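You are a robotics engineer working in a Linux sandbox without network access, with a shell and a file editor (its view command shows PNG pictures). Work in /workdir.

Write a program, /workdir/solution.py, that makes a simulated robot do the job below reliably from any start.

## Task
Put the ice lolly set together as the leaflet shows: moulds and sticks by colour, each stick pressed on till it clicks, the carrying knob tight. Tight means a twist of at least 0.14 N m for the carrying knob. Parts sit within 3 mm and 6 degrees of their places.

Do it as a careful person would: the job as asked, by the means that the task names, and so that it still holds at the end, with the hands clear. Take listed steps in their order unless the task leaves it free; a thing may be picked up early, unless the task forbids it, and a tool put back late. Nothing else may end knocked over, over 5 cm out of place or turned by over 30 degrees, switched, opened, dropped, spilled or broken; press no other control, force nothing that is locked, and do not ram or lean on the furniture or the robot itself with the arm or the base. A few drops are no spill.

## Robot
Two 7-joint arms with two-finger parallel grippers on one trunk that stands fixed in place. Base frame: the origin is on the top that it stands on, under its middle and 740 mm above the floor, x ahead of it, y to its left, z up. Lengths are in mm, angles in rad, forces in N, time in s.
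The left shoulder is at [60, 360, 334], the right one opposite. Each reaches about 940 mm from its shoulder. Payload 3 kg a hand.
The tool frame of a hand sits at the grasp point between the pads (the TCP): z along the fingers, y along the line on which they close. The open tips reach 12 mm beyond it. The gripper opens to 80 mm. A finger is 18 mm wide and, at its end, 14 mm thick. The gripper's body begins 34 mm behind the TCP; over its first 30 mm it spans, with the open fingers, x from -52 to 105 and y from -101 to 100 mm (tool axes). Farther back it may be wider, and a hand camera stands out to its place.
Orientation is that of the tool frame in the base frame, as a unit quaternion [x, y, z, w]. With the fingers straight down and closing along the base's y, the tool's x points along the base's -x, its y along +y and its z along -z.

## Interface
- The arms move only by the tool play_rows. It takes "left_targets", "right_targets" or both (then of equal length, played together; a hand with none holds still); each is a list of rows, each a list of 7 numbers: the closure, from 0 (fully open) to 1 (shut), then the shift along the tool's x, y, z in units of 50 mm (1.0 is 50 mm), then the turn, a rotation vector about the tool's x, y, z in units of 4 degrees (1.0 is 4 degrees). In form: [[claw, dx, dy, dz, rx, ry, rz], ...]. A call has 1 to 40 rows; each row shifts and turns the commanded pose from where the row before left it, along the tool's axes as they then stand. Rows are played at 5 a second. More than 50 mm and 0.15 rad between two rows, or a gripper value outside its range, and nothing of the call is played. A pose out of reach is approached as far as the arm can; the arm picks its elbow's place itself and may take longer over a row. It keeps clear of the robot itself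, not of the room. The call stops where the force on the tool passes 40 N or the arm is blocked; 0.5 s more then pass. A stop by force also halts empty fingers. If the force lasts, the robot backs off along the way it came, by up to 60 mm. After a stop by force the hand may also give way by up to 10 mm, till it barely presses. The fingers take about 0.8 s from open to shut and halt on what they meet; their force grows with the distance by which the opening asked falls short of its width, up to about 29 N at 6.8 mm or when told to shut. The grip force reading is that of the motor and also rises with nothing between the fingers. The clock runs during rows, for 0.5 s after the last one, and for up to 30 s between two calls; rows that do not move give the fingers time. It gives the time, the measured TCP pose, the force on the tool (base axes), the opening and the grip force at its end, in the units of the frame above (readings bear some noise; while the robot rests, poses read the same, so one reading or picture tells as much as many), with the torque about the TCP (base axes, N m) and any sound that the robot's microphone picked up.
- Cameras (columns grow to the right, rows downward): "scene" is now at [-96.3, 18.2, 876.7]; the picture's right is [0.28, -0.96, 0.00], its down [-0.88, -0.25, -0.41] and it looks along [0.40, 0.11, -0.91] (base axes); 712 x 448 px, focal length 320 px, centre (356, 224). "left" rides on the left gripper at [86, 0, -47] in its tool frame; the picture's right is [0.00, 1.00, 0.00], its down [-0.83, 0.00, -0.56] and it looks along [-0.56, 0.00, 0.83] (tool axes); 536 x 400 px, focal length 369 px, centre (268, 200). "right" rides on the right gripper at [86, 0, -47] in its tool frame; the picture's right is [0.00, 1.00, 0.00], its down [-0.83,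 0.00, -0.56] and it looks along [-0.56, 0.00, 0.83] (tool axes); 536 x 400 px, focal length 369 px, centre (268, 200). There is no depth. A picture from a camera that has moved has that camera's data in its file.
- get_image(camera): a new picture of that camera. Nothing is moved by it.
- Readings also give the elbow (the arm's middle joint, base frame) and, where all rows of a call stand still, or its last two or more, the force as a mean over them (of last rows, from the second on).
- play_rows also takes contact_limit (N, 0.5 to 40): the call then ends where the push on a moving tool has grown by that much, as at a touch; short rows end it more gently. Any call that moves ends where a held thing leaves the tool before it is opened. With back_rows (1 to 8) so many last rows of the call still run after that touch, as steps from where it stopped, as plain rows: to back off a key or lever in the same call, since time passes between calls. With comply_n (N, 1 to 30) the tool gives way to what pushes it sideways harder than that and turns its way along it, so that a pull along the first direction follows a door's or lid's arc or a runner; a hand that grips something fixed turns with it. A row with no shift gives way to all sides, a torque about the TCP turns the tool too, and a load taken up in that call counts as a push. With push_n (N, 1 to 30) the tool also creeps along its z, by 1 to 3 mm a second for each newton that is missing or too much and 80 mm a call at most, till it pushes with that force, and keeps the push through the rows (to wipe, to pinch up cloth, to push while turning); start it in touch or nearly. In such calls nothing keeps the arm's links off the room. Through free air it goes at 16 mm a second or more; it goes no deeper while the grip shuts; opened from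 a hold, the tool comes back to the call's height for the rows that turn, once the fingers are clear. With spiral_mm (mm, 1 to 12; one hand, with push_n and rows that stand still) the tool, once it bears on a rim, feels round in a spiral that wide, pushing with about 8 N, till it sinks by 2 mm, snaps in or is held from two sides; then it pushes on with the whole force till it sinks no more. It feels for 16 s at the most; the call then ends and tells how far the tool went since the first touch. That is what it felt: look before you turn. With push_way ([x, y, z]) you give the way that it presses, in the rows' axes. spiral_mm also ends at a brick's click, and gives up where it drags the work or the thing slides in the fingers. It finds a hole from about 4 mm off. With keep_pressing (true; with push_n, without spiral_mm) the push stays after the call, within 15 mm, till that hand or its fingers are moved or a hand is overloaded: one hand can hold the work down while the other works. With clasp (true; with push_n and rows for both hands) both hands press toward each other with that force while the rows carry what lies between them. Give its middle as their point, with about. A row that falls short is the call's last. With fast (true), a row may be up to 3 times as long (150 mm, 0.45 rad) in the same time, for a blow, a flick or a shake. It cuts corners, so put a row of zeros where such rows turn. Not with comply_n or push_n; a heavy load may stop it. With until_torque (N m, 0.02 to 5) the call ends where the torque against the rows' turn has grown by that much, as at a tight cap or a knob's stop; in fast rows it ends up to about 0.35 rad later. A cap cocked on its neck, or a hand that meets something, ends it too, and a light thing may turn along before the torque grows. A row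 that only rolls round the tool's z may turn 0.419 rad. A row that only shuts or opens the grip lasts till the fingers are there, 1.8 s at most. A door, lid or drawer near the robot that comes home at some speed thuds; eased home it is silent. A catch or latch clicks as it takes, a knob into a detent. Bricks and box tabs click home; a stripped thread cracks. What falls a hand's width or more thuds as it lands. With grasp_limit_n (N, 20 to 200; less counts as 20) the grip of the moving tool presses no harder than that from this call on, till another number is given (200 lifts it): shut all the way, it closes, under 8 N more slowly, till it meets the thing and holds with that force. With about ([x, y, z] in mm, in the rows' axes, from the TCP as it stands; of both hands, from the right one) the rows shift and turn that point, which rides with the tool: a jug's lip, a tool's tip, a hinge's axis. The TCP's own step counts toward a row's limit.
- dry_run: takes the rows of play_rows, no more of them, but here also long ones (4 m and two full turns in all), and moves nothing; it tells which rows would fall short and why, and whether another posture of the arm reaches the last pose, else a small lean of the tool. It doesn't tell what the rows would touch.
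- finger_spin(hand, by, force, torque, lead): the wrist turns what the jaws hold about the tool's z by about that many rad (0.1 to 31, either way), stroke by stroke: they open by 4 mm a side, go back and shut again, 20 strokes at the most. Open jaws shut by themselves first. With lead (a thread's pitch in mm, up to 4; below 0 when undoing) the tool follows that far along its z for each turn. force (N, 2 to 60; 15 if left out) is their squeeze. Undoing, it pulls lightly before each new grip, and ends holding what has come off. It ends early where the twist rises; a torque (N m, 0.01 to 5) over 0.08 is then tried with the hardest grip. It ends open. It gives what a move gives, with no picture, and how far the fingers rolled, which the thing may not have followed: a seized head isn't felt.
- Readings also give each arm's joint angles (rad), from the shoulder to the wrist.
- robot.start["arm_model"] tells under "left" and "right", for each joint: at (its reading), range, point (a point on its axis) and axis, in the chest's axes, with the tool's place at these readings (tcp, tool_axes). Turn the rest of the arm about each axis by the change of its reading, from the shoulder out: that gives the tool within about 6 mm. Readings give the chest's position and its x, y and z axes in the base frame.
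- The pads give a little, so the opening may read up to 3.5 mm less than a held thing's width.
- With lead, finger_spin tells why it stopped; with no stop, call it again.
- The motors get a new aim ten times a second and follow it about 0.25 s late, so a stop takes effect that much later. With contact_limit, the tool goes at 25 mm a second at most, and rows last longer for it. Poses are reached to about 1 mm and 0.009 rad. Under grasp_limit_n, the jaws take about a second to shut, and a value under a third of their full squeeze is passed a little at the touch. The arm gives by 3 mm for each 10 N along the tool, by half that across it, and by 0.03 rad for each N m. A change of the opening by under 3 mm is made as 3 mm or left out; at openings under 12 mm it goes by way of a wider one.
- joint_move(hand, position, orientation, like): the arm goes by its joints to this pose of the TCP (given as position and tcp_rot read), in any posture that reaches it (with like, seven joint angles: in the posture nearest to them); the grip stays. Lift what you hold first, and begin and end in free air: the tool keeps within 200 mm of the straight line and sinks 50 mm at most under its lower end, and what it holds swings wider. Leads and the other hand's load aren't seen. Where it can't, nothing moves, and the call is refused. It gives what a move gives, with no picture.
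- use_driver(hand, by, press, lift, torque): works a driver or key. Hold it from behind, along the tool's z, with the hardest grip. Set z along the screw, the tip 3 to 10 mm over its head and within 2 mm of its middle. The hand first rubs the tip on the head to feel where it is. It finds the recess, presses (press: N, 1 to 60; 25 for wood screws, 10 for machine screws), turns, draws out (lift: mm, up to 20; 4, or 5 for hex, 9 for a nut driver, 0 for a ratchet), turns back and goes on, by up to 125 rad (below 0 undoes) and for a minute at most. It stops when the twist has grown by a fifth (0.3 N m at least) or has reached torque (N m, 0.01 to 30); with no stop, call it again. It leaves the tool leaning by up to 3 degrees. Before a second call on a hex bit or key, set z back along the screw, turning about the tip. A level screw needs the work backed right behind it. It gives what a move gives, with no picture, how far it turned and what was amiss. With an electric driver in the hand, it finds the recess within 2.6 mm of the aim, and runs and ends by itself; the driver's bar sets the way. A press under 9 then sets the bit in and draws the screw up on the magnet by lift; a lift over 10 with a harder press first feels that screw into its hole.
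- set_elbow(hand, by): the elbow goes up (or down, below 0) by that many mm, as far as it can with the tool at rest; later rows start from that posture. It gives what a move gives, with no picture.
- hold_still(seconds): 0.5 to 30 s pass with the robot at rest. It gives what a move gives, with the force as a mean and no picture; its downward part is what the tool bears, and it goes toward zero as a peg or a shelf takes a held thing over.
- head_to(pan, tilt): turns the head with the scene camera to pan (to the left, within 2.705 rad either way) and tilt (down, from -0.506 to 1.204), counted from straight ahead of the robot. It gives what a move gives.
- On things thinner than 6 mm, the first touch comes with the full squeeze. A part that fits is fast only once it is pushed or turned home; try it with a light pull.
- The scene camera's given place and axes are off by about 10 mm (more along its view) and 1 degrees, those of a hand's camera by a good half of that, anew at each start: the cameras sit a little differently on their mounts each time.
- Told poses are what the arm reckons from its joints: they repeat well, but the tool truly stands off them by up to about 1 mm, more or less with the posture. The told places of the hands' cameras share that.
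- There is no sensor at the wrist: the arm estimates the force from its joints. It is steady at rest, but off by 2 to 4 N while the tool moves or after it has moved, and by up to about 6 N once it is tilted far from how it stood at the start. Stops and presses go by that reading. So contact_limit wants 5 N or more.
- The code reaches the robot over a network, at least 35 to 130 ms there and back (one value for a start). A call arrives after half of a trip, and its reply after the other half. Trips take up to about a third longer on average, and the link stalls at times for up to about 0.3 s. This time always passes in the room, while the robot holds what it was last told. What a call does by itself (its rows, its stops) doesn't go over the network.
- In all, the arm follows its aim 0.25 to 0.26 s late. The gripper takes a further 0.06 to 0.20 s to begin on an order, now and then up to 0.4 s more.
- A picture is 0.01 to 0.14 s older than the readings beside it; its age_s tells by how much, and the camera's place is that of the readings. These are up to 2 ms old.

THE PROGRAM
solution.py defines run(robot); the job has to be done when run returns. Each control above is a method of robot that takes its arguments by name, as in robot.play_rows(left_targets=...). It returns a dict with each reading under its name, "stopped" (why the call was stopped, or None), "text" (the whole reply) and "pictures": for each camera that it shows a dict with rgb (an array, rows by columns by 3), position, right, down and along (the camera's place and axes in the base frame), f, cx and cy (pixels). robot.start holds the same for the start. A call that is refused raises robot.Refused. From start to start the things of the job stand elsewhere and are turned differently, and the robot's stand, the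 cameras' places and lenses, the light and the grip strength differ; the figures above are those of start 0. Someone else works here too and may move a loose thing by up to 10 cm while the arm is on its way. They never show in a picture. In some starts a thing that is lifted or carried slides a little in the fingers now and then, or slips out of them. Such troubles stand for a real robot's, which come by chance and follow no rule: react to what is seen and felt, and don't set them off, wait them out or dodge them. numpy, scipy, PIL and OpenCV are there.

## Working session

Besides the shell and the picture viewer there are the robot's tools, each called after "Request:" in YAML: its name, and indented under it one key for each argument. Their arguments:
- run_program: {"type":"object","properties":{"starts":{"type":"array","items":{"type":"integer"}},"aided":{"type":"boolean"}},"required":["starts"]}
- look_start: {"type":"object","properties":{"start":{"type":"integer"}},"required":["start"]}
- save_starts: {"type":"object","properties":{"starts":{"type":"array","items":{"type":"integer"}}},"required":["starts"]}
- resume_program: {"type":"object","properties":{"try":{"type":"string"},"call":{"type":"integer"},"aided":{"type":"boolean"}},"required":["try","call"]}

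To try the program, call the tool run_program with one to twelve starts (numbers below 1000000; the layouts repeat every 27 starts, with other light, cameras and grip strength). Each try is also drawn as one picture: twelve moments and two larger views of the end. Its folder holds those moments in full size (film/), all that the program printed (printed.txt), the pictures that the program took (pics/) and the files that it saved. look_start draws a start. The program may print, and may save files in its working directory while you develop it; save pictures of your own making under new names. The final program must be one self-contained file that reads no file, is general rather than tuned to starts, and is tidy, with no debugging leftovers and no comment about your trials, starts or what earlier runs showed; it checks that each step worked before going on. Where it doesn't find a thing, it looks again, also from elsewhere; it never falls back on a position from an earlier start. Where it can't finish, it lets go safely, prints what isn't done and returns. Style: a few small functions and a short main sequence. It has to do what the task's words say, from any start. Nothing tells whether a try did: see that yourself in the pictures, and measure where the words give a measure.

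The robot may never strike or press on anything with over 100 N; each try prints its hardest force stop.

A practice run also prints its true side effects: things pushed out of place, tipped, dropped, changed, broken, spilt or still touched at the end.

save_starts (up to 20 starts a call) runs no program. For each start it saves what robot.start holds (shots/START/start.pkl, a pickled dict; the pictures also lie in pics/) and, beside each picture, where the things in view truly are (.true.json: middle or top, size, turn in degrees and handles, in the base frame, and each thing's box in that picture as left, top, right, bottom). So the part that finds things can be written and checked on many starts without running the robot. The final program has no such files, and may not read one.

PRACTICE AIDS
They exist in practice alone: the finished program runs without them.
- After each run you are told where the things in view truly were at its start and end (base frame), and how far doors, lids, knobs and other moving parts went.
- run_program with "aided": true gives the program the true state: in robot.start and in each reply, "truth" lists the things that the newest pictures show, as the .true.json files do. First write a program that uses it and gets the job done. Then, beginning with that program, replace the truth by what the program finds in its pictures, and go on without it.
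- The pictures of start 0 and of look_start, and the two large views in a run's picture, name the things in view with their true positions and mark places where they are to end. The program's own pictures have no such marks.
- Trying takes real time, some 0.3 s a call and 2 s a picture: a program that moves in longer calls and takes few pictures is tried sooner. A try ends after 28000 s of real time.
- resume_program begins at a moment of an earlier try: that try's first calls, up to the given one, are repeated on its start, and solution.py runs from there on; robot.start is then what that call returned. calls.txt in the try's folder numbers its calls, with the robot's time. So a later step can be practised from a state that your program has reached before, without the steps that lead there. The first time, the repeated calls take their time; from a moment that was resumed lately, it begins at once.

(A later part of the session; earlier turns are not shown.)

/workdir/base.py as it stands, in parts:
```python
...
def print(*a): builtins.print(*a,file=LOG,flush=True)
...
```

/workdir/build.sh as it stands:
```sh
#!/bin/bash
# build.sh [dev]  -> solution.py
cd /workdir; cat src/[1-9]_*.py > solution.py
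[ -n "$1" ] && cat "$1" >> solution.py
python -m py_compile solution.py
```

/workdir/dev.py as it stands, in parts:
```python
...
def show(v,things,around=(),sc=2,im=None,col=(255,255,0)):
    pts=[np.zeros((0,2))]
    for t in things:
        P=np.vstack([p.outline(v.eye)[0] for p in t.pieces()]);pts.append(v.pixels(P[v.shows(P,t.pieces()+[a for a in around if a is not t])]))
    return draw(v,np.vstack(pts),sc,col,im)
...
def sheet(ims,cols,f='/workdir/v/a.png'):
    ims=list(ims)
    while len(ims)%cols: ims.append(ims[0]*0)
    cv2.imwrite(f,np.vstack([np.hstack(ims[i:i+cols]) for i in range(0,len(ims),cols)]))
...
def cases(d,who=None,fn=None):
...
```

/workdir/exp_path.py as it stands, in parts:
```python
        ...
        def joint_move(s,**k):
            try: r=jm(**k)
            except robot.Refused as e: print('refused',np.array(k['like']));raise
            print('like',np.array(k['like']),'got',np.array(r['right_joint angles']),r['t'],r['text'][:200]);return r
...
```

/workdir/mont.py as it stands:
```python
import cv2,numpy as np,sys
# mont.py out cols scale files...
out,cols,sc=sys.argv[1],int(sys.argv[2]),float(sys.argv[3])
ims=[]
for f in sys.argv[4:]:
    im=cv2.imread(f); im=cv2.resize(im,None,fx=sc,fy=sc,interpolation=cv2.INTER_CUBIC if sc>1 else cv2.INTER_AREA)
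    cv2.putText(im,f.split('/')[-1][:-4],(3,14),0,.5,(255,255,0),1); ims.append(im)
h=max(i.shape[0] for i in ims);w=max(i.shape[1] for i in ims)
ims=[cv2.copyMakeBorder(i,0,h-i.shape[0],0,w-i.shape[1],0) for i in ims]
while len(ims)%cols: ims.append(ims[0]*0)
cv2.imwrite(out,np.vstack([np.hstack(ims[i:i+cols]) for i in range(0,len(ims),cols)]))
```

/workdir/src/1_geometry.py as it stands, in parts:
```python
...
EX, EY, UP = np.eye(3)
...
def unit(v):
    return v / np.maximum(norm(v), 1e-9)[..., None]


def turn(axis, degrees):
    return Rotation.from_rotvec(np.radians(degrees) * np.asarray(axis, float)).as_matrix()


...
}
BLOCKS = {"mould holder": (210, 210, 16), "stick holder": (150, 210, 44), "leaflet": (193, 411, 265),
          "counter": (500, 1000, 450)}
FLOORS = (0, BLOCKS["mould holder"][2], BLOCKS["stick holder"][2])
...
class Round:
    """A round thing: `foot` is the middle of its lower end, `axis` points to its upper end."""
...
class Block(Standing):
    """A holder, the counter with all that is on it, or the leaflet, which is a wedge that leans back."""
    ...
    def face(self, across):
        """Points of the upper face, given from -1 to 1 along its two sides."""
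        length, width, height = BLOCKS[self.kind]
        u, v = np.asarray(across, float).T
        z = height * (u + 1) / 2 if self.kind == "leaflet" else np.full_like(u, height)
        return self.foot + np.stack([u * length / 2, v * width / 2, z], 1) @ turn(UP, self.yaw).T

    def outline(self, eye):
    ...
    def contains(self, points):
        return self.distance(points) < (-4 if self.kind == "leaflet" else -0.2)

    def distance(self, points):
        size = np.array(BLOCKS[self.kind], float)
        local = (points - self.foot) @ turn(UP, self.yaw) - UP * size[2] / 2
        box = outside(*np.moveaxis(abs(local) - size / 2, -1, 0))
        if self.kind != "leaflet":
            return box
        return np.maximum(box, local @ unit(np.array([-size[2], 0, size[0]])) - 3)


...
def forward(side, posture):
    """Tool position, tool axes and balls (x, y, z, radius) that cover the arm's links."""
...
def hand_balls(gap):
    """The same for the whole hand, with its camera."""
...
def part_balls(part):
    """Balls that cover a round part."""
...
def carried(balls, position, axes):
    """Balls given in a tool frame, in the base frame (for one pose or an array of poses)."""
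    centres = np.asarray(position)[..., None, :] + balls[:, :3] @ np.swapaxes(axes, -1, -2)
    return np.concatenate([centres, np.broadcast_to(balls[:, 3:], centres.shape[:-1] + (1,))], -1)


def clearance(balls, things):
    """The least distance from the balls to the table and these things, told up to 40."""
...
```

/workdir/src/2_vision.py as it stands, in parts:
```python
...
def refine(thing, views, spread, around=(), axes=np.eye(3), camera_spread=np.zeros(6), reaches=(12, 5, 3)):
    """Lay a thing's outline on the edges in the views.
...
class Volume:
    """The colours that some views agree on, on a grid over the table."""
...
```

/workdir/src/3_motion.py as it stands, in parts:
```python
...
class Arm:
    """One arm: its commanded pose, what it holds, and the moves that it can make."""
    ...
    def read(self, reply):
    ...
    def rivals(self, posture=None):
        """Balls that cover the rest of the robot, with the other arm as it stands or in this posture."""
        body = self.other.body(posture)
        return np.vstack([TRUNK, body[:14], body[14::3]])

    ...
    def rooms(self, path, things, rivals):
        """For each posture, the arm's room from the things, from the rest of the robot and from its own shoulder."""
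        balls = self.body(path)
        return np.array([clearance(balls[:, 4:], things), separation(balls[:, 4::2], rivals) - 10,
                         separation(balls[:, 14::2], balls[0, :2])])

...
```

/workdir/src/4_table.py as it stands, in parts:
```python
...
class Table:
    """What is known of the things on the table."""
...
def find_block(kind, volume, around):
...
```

```bash
cd /workdir && python - <<'E'
import re
s=open('src/1_geometry.py').read()
s=s.replace('''"leaflet": (193, 411, 265),
          "counter": (500, 1000, 450)}''','''"leaflet": (193, 420, 265),
          "counter": (500, 1000, 450)}
LEAFLET_LEAN = 148  # how far the card's top edge stands behind its bottom edge''')
s=s.replace('''        z = height * (u + 1) / 2 if self.kind == "leaflet" else np.full_like(u, height)
        return self.foot + np.stack([u * length / 2, v * width / 2, z], 1) @ turn(UP, self.yaw).T
''','''        x, z = u * length / 2, np.full_like(u, height)
        if self.kind == "leaflet":
            x, z = LEAFLET_LEAN * (u + 1) / 2 - length / 2, height * (u + 1) / 2
        return self.foot + np.stack([x, v * width / 2, z], 1) @ turn(UP, self.yaw).T
''')
s=s.replace('''        return np.maximum(box, local @ unit(np.array([-size[2], 0, size[0]])) - 3)
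''','''        return np.maximum(box, (local + size / 2) @ unit(np.array([-size[2], 0, LEAFLET_LEAN]))) - 4
''')
s=s.replace('''(-4 if self.kind == "leaflet" else -0.2)''','''(-6 if self.kind == "leaflet" else -0.2)''')
open('src/1_geometry.py','w').write(s)
E
cat > /tmp/leaf2.py <<'E'
exec(open('/workdir/dev.py').read())
for f in ('3_motion','4_table'): exec(compile(open(f'/workdir/src/{f}.py').read(),f,'exec'))
a=np.array([-0.79,-0.03,0.61,2.81,1.78,0.78,0.51]);b=np.array([1.,-0.07,0.07,2.18,0.43,1.4,-2.4])
path=np.linspace(a,b,30);p,ax,links=forward('right',path)
knob=Round('knob','grey',np.array([37.5,0,65.]),unit(np.array([-.5,0,-.866])))
B=np.concatenate([links,carried(np.vstack([hand_balls(36),part_balls(knob)]),p,ax)],-2)
print(clearance(B[:,4:],[Block('leaflet',np.array([512.,31,0]))]))
ims=[]
for run in ('027_start21','027_start0','027_start9','027_start4','023_start18','021_start11','021_start15'):
  for c in list(cases(run,['take_stock'],'refine'))[:1]:
    V=c['a'][1];t=c['truth'].get('ice lolly set leaflet')
    L=find_block('leaflet',Volume(V,8),[]);print(run,L.foot,round(L.yaw,1),t and t['centre'],refine(L,V,(6,6,0,0,0,3),[],reaches=(4,))[1])
    for v in V[:12:4]: ims.append(cv2.resize(show(v,[L]),(536,400),interpolation=cv2.INTER_AREA))
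sheet(ims[:9],3)
E
python /tmp/leaf2.py
```

```text
[40.   40.   40.   33.11  9.74 19.88 22.86 18.   26.88 21.9  27.2  34.05 32.55 30.06 30.21 32.75 37.84 40.   40.   40.   40.   40.   40.   40.   40.   40.   40.   40.   40.   40.  ]
027_start21 [511.98  33.69   0.  ] -0.5 [511.0, 33.0, 133.0] 0.5829324375534788
027_start0 [515.4   60.16   0.  ] 0.1 [515.0, 60.0, 133.0] 0.6020766216379755
027_start9 [ 511.02 -102.07    0.  ] -0.1 None 0.6210900570328511
027_start4 [566.06  58.4    0.  ] -0.1 [565.0, 60.0, 133.0] 0.6092841064542923
023_start18 [566.44 -38.83   0.  ] 0.2 [565.0, -40.0, 133.0] 0.6055060741061322
021_start11 [616.23 109.43   0.  ] -0.0 None 0.6878076777333256
021_start15 [516.67   9.76   0.  ] 0.0 [515.0, 10.0, 133.0] 0.6406211444602697
```

View /workdir/v/a.png

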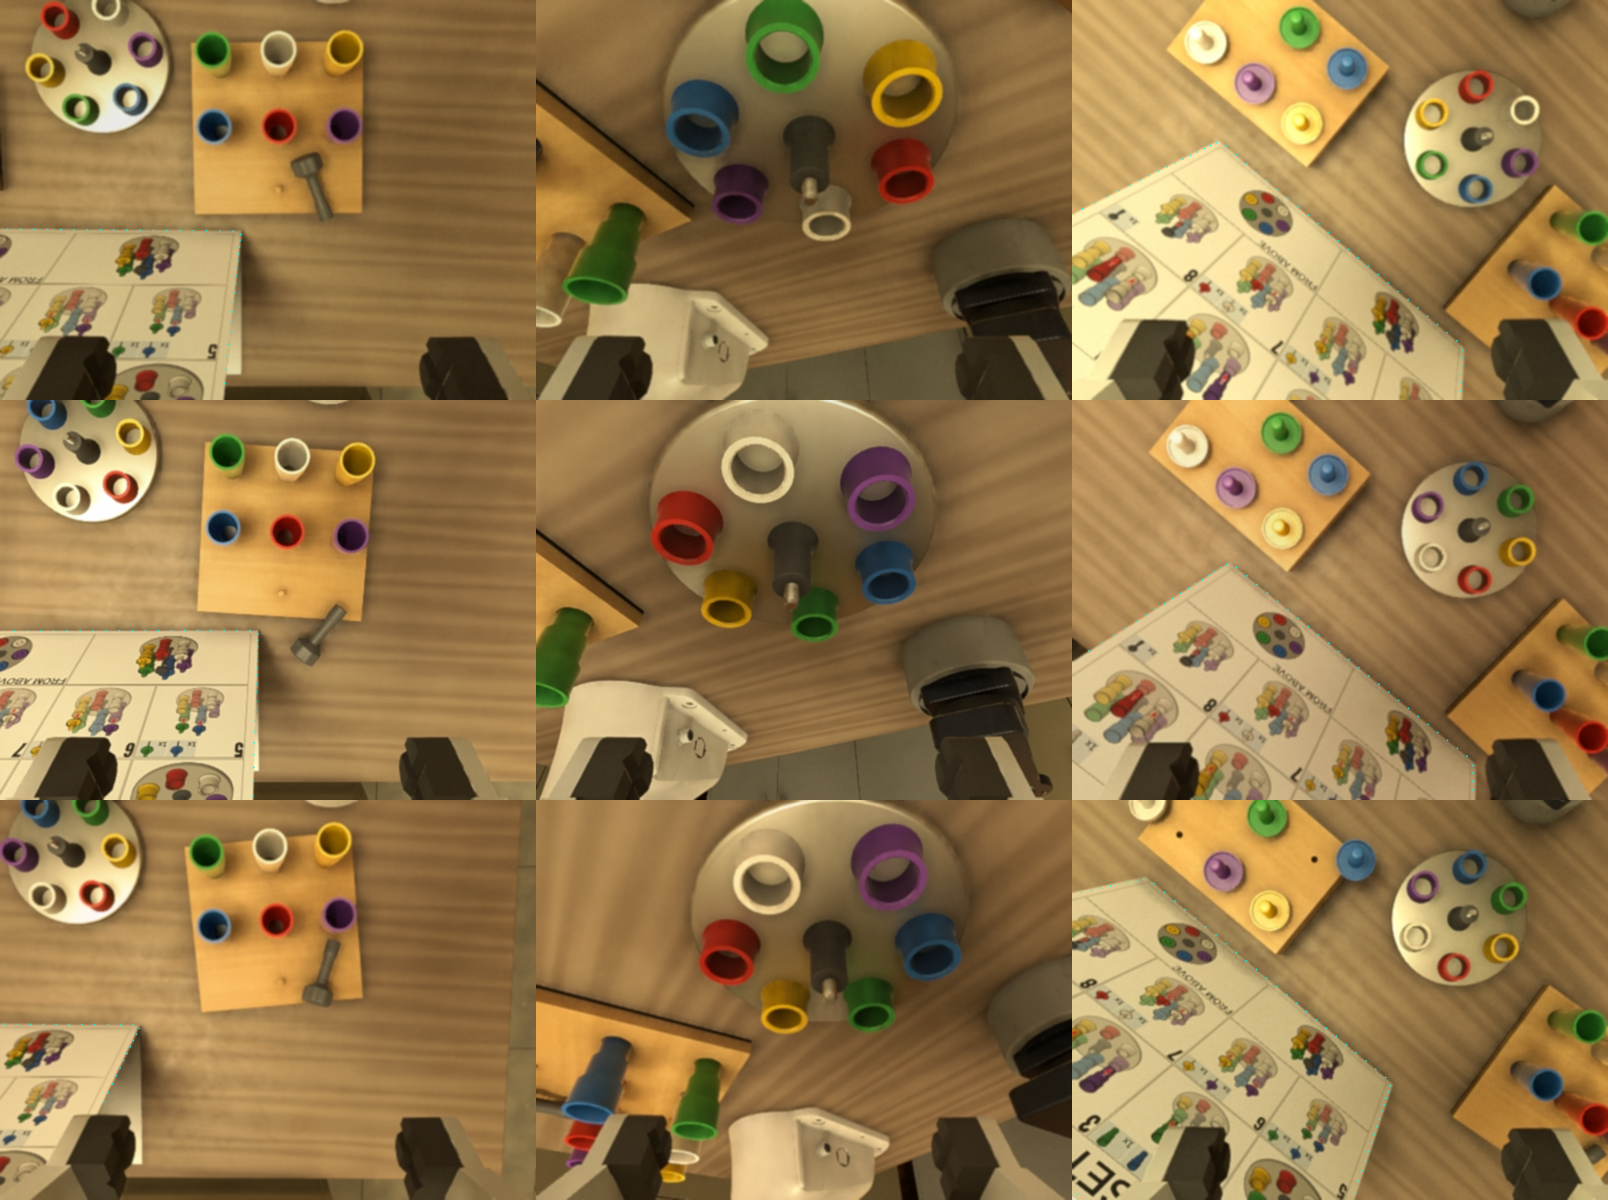

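```bash
cd /workdir && ls runs/028_start21/film; tail -4 runs/028_start21/calls.txt; python mont.py v/a.png 3 1 runs/028_start21/film/0[0-9]* runs/028_start21/film/1*
```

```text
00_0s.png
01_23s.png
02_75s.png
03_102s.png
04_131s.png
05_189s.png
06_256s.png
07_378s.png
08_476s.png
09_588s.png
10_808s.png
11_886s.png
466 875.8 s play_rows
467 877.4 s play_rows
468 884.6 s joint_move
469 886.0 s play_rows
```

View /workdir/v/a.png

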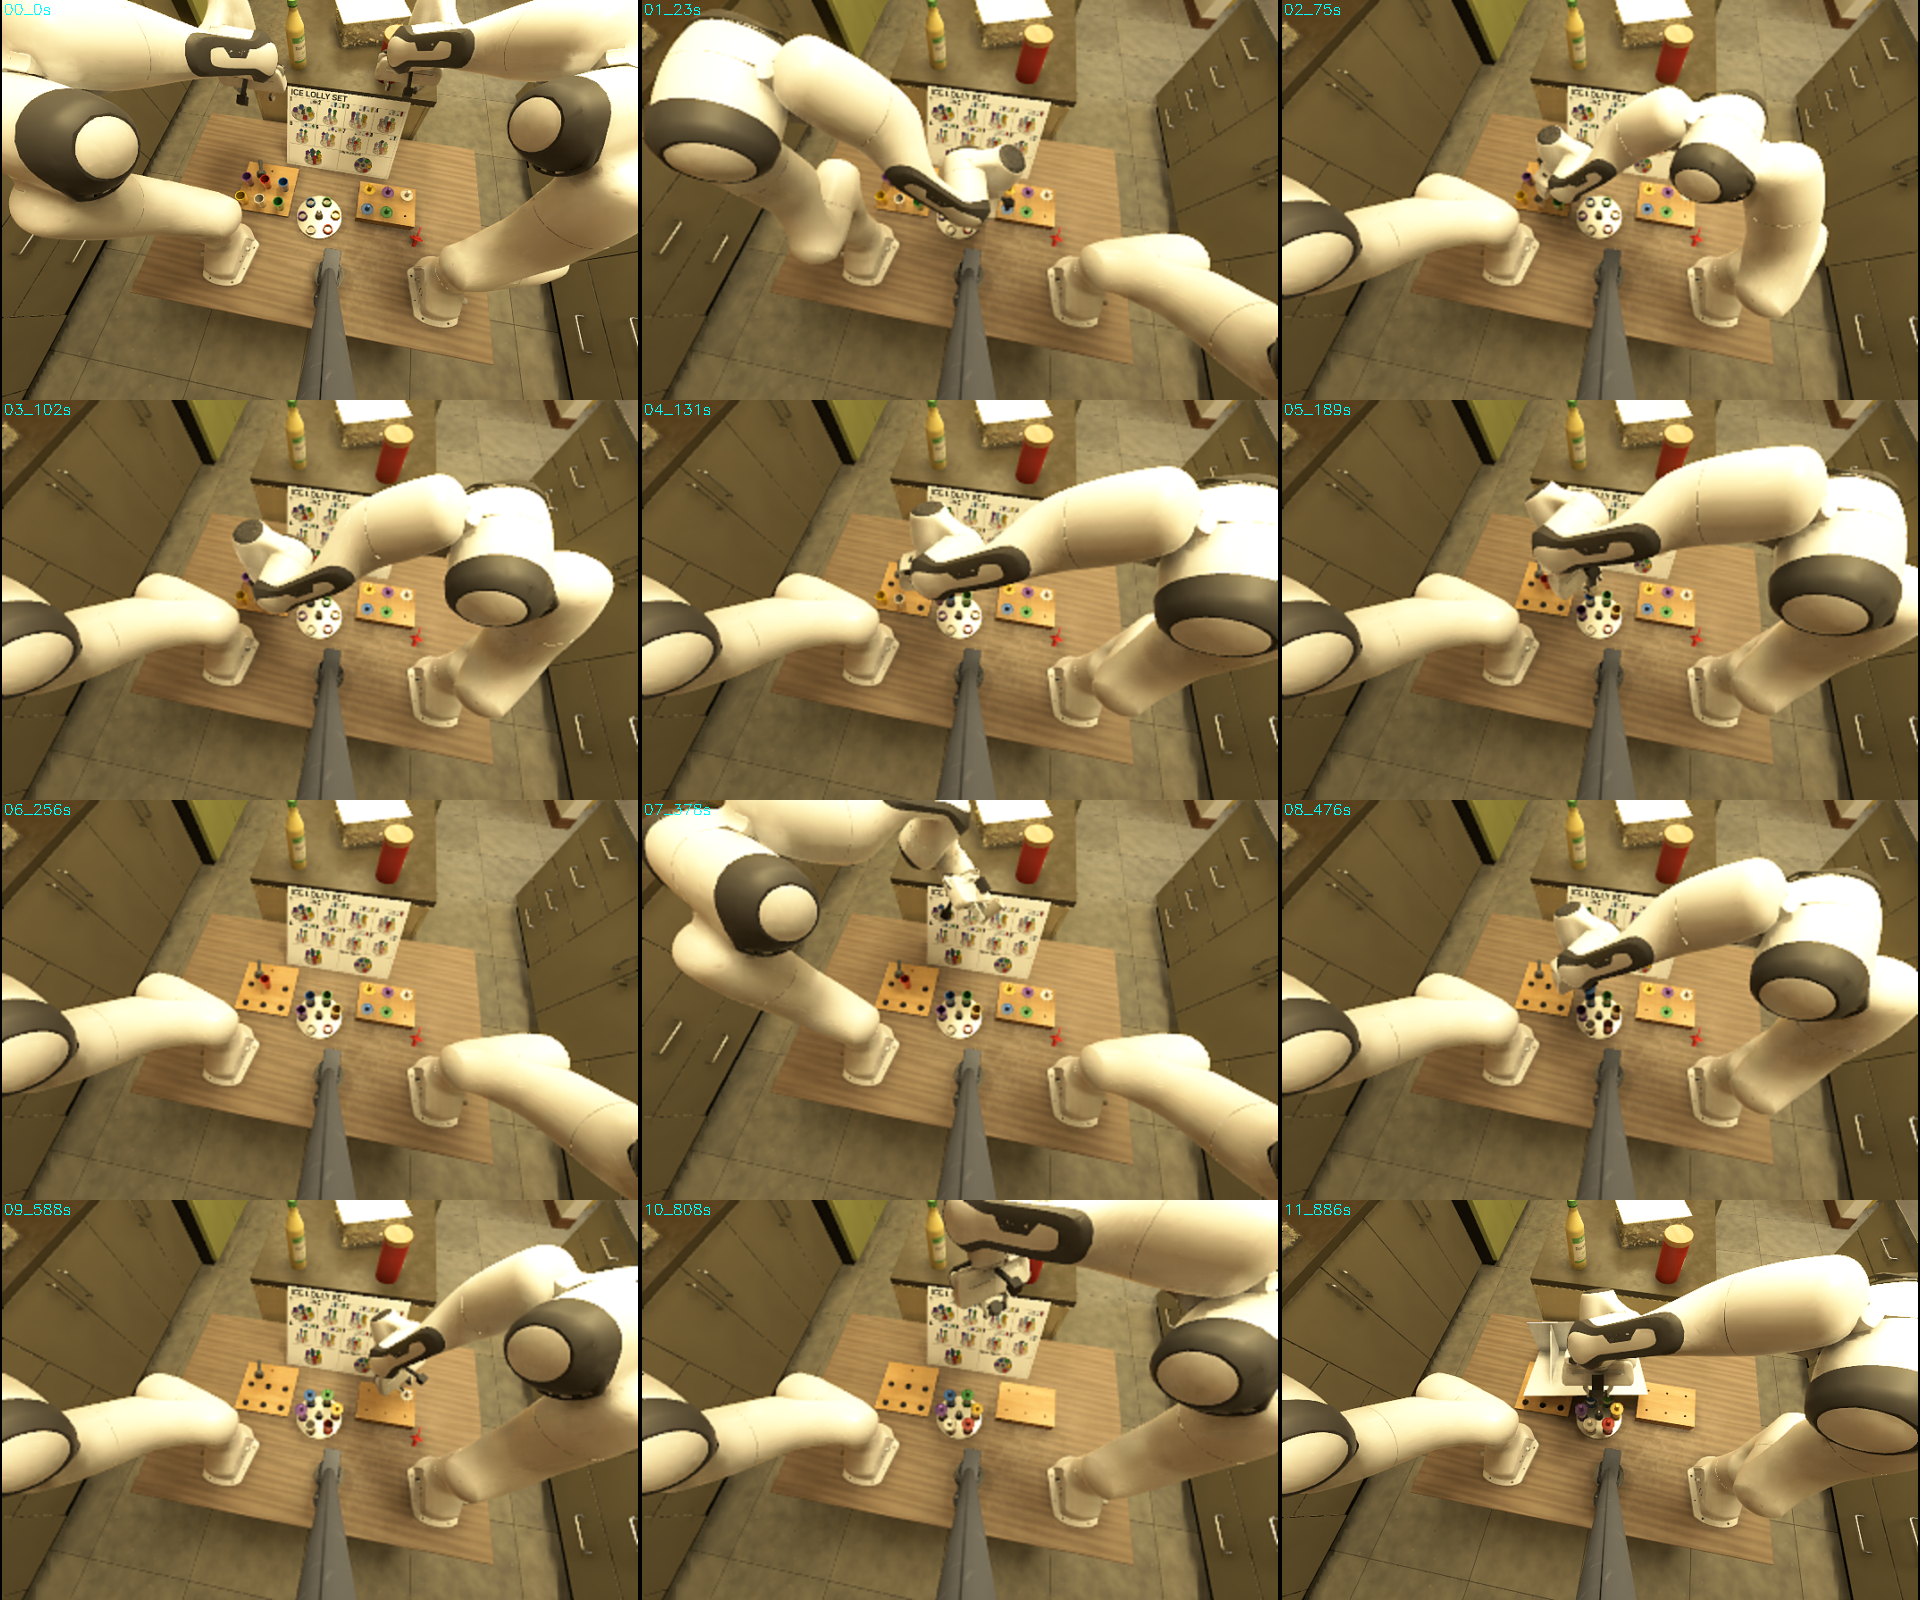

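```bash
cd /workdir && cat > exp_path2.py <<'E'
np.set_printoptions(precision=2,suppress=True,linewidth=200)
def run(robot):
    tb=Table();arms=L,R=Arm(robot,'left',tb),Arm(robot,'right',tb);L.other,R.other=R,L
    R.opening=0
    robot.get_image(camera='scene')
    a=R.posture;b=np.array([1.07,-0.07,-0.,2.19,0.43,1.39,-2.4]);print(a)
    t=robot.hold_still(seconds=0.5)['t']
    for q in np.linspace(a,b,9)[1:]:
        p,ax,_=forward('right',q)
        try: r=robot.joint_move(hand='right',position=p.tolist(),orientation=Rotation.from_matrix(ax).as_quat().tolist(),like=q.tolist())
        except robot.Refused as e: print('refused',q);continue
        print(q,np.array(r['right_joint angles'])-q,round(r['t']-t,1),r.get('heard'),r['right_force'])
        robot.get_image(camera='scene');t=robot.hold_still(seconds=0.5)['t']
E
./build.sh exp_path2.py
```

```text
(no output)
```

Request:
resume_program:
  try: "runs/027_start21"
  call: 467
  aided: true

```text
start 21: the program ran to its end; ended at 900 s after 26 calls; force stops 0; side effects: il handle is still touched; picture: runs/029_start21/film.png
truly, at the start (base frame, mm): ice lolly stand middle [206.0, 70.0, 32.0], turned -79.0 degrees; red lolly mould middle [293.0, 291.0, 42.0], turned -90.0 degrees; yellow lolly mould middle [213.0, 360.0, 42.0], turned -90.0 degrees; green lolly mould middle [214.0, 220.0, 42.0], turned -90.0 degrees; blue lolly mould middle [294.0, 221.0, 42.0], turned -90.0 degrees; purple lolly mould middle [293.0, 361.0, 42.0], turned -90.0 degrees; white lolly mould middle [213.0, 290.0, 42.0], turned -90.0 degrees; red lolly stick middle [186.0, -291.0, 23.0], turned -168.0 degrees; yellow lolly stick middle [330.0, -100.0, 46.0], turned -90.0 degrees; green lolly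 stick middle [250.0, -170.0, 46.0], turned -90.0 degrees; blue lolly stick middle [250.0, -100.0, 46.0], turned -90.0 degrees; purple lolly stick middle [330.0, -170.0, 46.0], turned -90.0 degrees; white lolly stick middle [330.0, -240.0, 46.0], turned -90.0 degrees; carrying knob middle [361.0, 336.0, 31.0], turned 22.0 degrees; bread crumbs canister middle [750.0, -100.0, 285.0], turned 19.0 degrees; rice vinegar bottle middle [750.0, 250.0, 320.0], turned -11.0 degrees
truly, at the end (base frame, mm): ice lolly stand middle [205.0, 70.0, 32.0], turned -79.0 degrees; green lolly mould middle [264.0, 49.0, 50.0], turned -100.0 degrees; blue lolly mould middle [252.0, 110.0, 50.0], turned -109.0 degrees; red lolly stick middle [158.0, 29.0, 83.0], turned -50.0 degrees; yellow lolly stick middle [217.0, 9.0, 83.0], turned -70.0 degrees; green lolly stick middle [264.0, 49.0, 83.0], turned -100.0 degrees; blue lolly stick middle [252.0, 110.0, 83.0], turned -110.0 degrees; purple lolly stick middle [193.0, 130.0, 83.0], turned -91.0 degrees; white lolly stick middle [147.0, 90.0, 83.0], turned -132.0 degrees; carrying knob middle [205.0, 68.0, 281.0], turned 44.0 degrees; ice lolly set leaflet middle [511.0, 33.0, 133.0], turned -90.0 degrees; mould holder middle [288.0, 291.0, 15.0], turned -90.0 degrees; stick holder middle [290.0, -170.0, 22.0], turned -90.0 degrees
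[-0.79 -0.03  0.61  2.81  1.78  0.78  0.51]
[-0.56 -0.03  0.54  2.73  1.61  0.85  0.15] [-0.14 -0.    0.14 -0.   -0.    0.01  0.01] 1.3 None [1.2, -0.6, -1.1]
[-0.32 -0.04  0.46  2.65  1.44  0.93 -0.22] [ 0.01  0.   -0.01 -0.   -0.    0.   -0.  ] 1.4 None [1.6, -0.8, -1.1]
[-0.09 -0.04  0.38  2.57  1.27  1.01 -0.58] [-0.14 -0.    0.14 -0.    0.    0.01  0.  ] 1.3 None [0.1, -2.7, 0.5]
[ 0.14 -0.05  0.31  2.5   1.1   1.08 -0.94] [-0.04  0.    0.04 -0.   -0.    0.    0.  ] 1.4 None [1.4, -1.8, -0.6]
[ 0.37 -0.05  0.23  2.42  0.94  1.16 -1.31] [-0.19 -0.    0.19  0.    0.01  0.01 -0.  ] 1.3 None [1.0, -1.9, -0.7]
[ 0.61 -0.06  0.15  2.34  0.77  1.24 -1.67] [-0.05 -0.    0.05  0.    0.01  0.    0.  ] 1.5 None [0.7, -0.4, -0.2]
[ 0.84 -0.06  0.08  2.27  0.6   1.31 -2.04] [-0.21 -0.    0.21 -0.    0.01  0.01 -0.  ] 1.4 None [0.4, -1.3, -0.4]
[ 1.07 -0.07 -0.    2.19  0.43  1.39 -2.4 ] [ 0.   -0.    0.    0.   -0.   -0.    0.01] 1.5 None [-0.2, -0.5, 0.1]
```

```bash
cd /workdir; cat > exp_path3.py <<'E'
np.set_printoptions(precision=2,suppress=True,linewidth=200)
def run(robot):
    tb=Table();arms=L,R=Arm(robot,'left',tb),Arm(robot,'right',tb);L.other,R.other=R,L
    a=R.posture;b=np.array([1.07,-0.07,-0.,2.19,0.43,1.39,-2.4])
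    t=robot.hold_still(seconds=0.5)['t']
    def go(q):
        nonlocal t
        p,ax,_=forward('right',q)
        try: r=robot.joint_move(hand='right',position=p.tolist(),orientation=Rotation.from_matrix(ax).as_quat().tolist(),like=q.tolist())
        except robot.Refused as e: print('refused',q);return
        print(q,np.array(r['right_joint angles'])-q,round(r['t']-t,1),r.get('heard'),r['right_force'],[l for l in r['text'].split('\n') if not l.startswith(('left','right','chest','head','t:','truth'))][:3])
        t=robot.hold_still(seconds=0.5)['t']
    go(b)
    up=np.array([0.3,-0.5,0,1.9,0,1.4,0]);go(up)
    for i,d in ((0,1),(6,-2.5),(4,1.5),(5,1),(3,-.8),(2,1)):
        q=up.copy();q[i]+=d;go(q);go(up)
E
./build.sh exp_path3.py
```

```text
(no output)
```

Request:
resume_program:
  try: "runs/027_start21"
  call: 467
  aided: true

```text
start 21: the program ran to its end; ended at 938 s after 29 calls; force stops 0; side effects: il handle is still touched; picture: runs/030_start21/film.png
truly, at the start (base frame, mm): ice lolly stand middle [206.0, 70.0, 32.0], turned -79.0 degrees; red lolly mould middle [293.0, 291.0, 42.0], turned -90.0 degrees; yellow lolly mould middle [213.0, 360.0, 42.0], turned -90.0 degrees; green lolly mould middle [214.0, 220.0, 42.0], turned -90.0 degrees; blue lolly mould middle [294.0, 221.0, 42.0], turned -90.0 degrees; purple lolly mould middle [293.0, 361.0, 42.0], turned -90.0 degrees; white lolly mould middle [213.0, 290.0, 42.0], turned -90.0 degrees; red lolly stick middle [186.0, -291.0, 23.0], turned -168.0 degrees; yellow lolly stick middle [330.0, -100.0, 46.0], turned -90.0 degrees; green lolly stick middle [250.0, -170.0, 46.0], turned -90.0 degrees; blue lolly stick middle [250.0, -100.0, 46.0], turned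 -90.0 degrees; purple lolly stick middle [330.0, -170.0, 46.0], turned -90.0 degrees; white lolly stick middle [330.0, -240.0, 46.0], turned -90.0 degrees; carrying knob middle [361.0, 336.0, 31.0], turned 22.0 degrees; bread crumbs canister middle [750.0, -100.0, 285.0], turned 19.0 degrees; rice vinegar bottle middle [750.0, 250.0, 320.0], turned -11.0 degrees
truly, at the end (base frame, mm): ice lolly stand middle [205.0, 70.0, 32.0], turned -79.0 degrees; red lolly stick middle [158.0, 29.0, 83.0], turned -50.0 degrees; yellow lolly stick middle [217.0, 9.0, 83.0], turned -70.0 degrees; purple lolly stick middle [193.0, 130.0, 83.0], turned -91.0 degrees; white lolly stick middle [147.0, 90.0, 83.0], turned -132.0 degrees; carrying knob middle [472.0, -230.0, 599.0], turned -128.0 degrees
[ 1.07 -0.07 -0.    2.19  0.43  1.39 -2.4 ] [-0.04 -0.    0.03  0.    0.01 -0.   -0.  ] 6.9 None [0.2, -0.7, 0.9] []
[ 0.3 -0.5  0.   1.9  0.   1.4  0. ] [-0.03  0.    0.02 -0.    0.01  0.   -0.01] 4.0 None [1.1, -1.5, -0.9] []
[ 1.3 -0.5  0.   1.9  0.   1.4  0. ] [-0.05  0.    0.03 -0.    0.02  0.   -0.01] 2.4 None [1.4, -1.2, 0.4] []
[ 0.3 -0.5  0.   1.9  0.   1.4  0. ] [-0.01  0.    0.    0.   -0.    0.   -0.  ] 2.5 None [-0.5, 1.0, -1.0] []
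[ 0.3 -0.5  0.   1.9  0.   1.4 -2.5] [ 0.01 -0.   -0.01  0.   -0.01 -0.    0.01] 4.2 None [-0.3, -0.6, -0.4] []
[ 0.3 -0.5  0.   1.9  0.   1.4  0. ] [-0.01 -0.    0.01  0.    0.01  0.   -0.01] 4.1 None [-2.0, -0.8, -0.1] []
[ 0.3 -0.5  0.   1.9  1.5  1.4  0. ] [ 0.02  0.   -0.01 -0.   -0.01 -0.01  0.  ] 2.8 None [1.4, -1.2, -2.6] []
[ 0.3 -0.5  0.   1.9  0.   1.4  0. ] [-0.01 -0.    0.01  0.    0.   -0.   -0.01] 2.9 None [0.2, 1.3, -0.2] []
[ 0.3 -0.5  0.   1.9  0.   2.4  0. ] [-0.02 -0.    0.01 -0.    0.    0.   -0.01] 2.1 None [0.2, -0.9, 1.4] []
[ 0.3 -0.5  0.   1.9  0.   1.4  0. ] [-0.03  0.    0.02  0.    0.02 -0.   -0.01] 2.2 None [-1.0, -0.1, -0.9] []
[ 0.3 -0.5  0.   1.1  0.   1.4  0. ] [-0.04  0.    0.01 -0.    0.04  0.   -0.02] 2.1 None [1.7, -0.2, -2.2] []
[ 0.3 -0.5  0.   1.9  0.   1.4  0. ] [-0.03 -0.    0.02  0.    0.01 -0.   -0.01] 2.3 None [0.0, -1.0, -0.1] []
[ 0.3 -0.5  1.   1.9  0.   1.4  0. ] [ 0.02  0.01 -0.01  0.   -0.01 -0.    0.01] 2.4 None [0.9, 0.2, -0.5] []
[ 0.3 -0.5  0.   1.9  0.   1.4  0. ] [-0.01  0.    0.01 -0.    0.01  0.   -0.01] 2.6 None [0.4, 0.4, -0.9] []
```

```bash
cd /workdir && cat > exp_path3.py <<'E'
np.set_printoptions(precision=2,suppress=True,linewidth=200)
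def run(robot):
    tb=Table();arms=L,R=Arm(robot,'left',tb),Arm(robot,'right',tb);L.other,R.other=R,L
    a=R.posture;b=np.array([1.07,-0.07,-0.,2.19,0.43,1.39,-2.4])
    now=a
    def go(q):
        nonlocal now
        t=robot.hold_still(seconds=0.5)['t']
        p,ax,_=forward('right',q)
        try: r=robot.joint_move(hand='right',position=p.tolist(),orientation=Rotation.from_matrix(ax).as_quat().tolist(),like=q.tolist())
        except robot.Refused as e: return 'refused'
        got=np.array(r['right_joint angles']);e=r['t']-t-1-1.27*abs(got-now).max();now=got
        return round(float(e),1)
    path=np.linspace(a,b,30);R.held=None
    print(R.rooms(path,[],R.rivals()).round())
    for n in (4,3,2):
        print(n,[go(q) for q in np.linspace(a,b,n+1)[1:]],[go(q) for q in np.linspace(b,a,n+1)[1:]])
    print(go(b),go(a),go(b))
E
./build.sh exp_path3.py
```

```text
(no output)
```

Request:
resume_program:
  try: "runs/027_start21"
  call: 467
  aided: true

```text
start 21: the program ran to its end; ended at 962 s after 42 calls; force stops 0; side effects: il handle is still touched; picture: runs/031_start21/film.png
truly, at the start (base frame, mm): ice lolly stand middle [206.0, 70.0, 32.0], turned -79.0 degrees; red lolly mould middle [293.0, 291.0, 42.0], turned -90.0 degrees; yellow lolly mould middle [213.0, 360.0, 42.0], turned -90.0 degrees; green lolly mould middle [214.0, 220.0, 42.0], turned -90.0 degrees; blue lolly mould middle [294.0, 221.0, 42.0], turned -90.0 degrees; purple lolly mould middle [293.0, 361.0, 42.0], turned -90.0 degrees; white lolly mould middle [213.0, 290.0, 42.0], turned -90.0 degrees; red lolly stick middle [186.0, -291.0, 23.0], turned -168.0 degrees; yellow lolly stick middle [330.0, -100.0, 46.0], turned -90.0 degrees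; green lolly stick middle [250.0, -170.0, 46.0], turned -90.0 degrees; blue lolly stick middle [250.0, -100.0, 46.0], turned -90.0 degrees; purple lolly stick middle [330.0, -170.0, 46.0], turned -90.0 degrees; white lolly stick middle [330.0, -240.0, 46.0], turned -90.0 degrees; carrying knob middle [361.0, 336.0, 31.0], turned 22.0 degrees; bread crumbs canister middle [750.0, -100.0, 285.0], turned 19.0 degrees; rice vinegar bottle middle [750.0, 250.0, 320.0], turned -11.0 degrees
truly, at the end (base frame, mm): ice lolly stand middle [205.0, 70.0, 32.0], turned -79.0 degrees; red lolly stick middle [158.0, 29.0, 83.0], turned -50.0 degrees; yellow lolly stick middle [217.0, 9.0, 83.0], turned -70.0 degrees; green lolly stick middle [260.0, 48.0, 84.0], turned -101.0 degrees; blue lolly stick middle [250.0, 107.0, 84.0], turned -111.0 degrees; purple lolly stick middle [193.0, 130.0, 83.0], turned -91.0 degrees; white lolly stick middle [147.0, 90.0, 83.0], turned -132.0 degrees; carrying knob middle [205.0, 68.0, 281.0], turned 44.0 degrees; ice lolly set leaflet middle [352.0, 133.0, 91.0], turned -81.0 degrees; mould holder middle [288.0, 291.0, 15.0], turned -90.0 degrees; stick holder middle [290.0, -170.0, 22.0], turned -90.0 degrees
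[[ 40.  40.  40.  40.  40.  40.  40.  40.  40.  40.  40.  40.  40.  40.  40.  40.  40.  40.  40.  40.  40.  40.  40.  40.  40.  40.  40.  40.  40.  40.]
 [149. 154. 161. 169. 180. 186. 188. 188. 188. 188. 188. 188. 188. 188. 188. 188. 188. 188. 188. 188. 188. 188. 188. 180. 166. 152. 138. 123. 109.  94.]
 [168. 173. 179. 186. 194. 202. 212. 222. 233. 243. 243. 243. 243. 244. 247. 250. 254. 258. 252. 247. 243. 240. 237. 234. 233. 234. 237. 238. 242. 248.]]
4 [-0.0, -0.1, -0.1, -0.1] [-0.1, -0.0, -0.1, -0.0]
3 [-0.0, -0.0, -0.0] [-0.1, -0.0, 0.1]
2 [0.3, 0.2] [0.2, 0.3]
2.2 2.3 2.2
```

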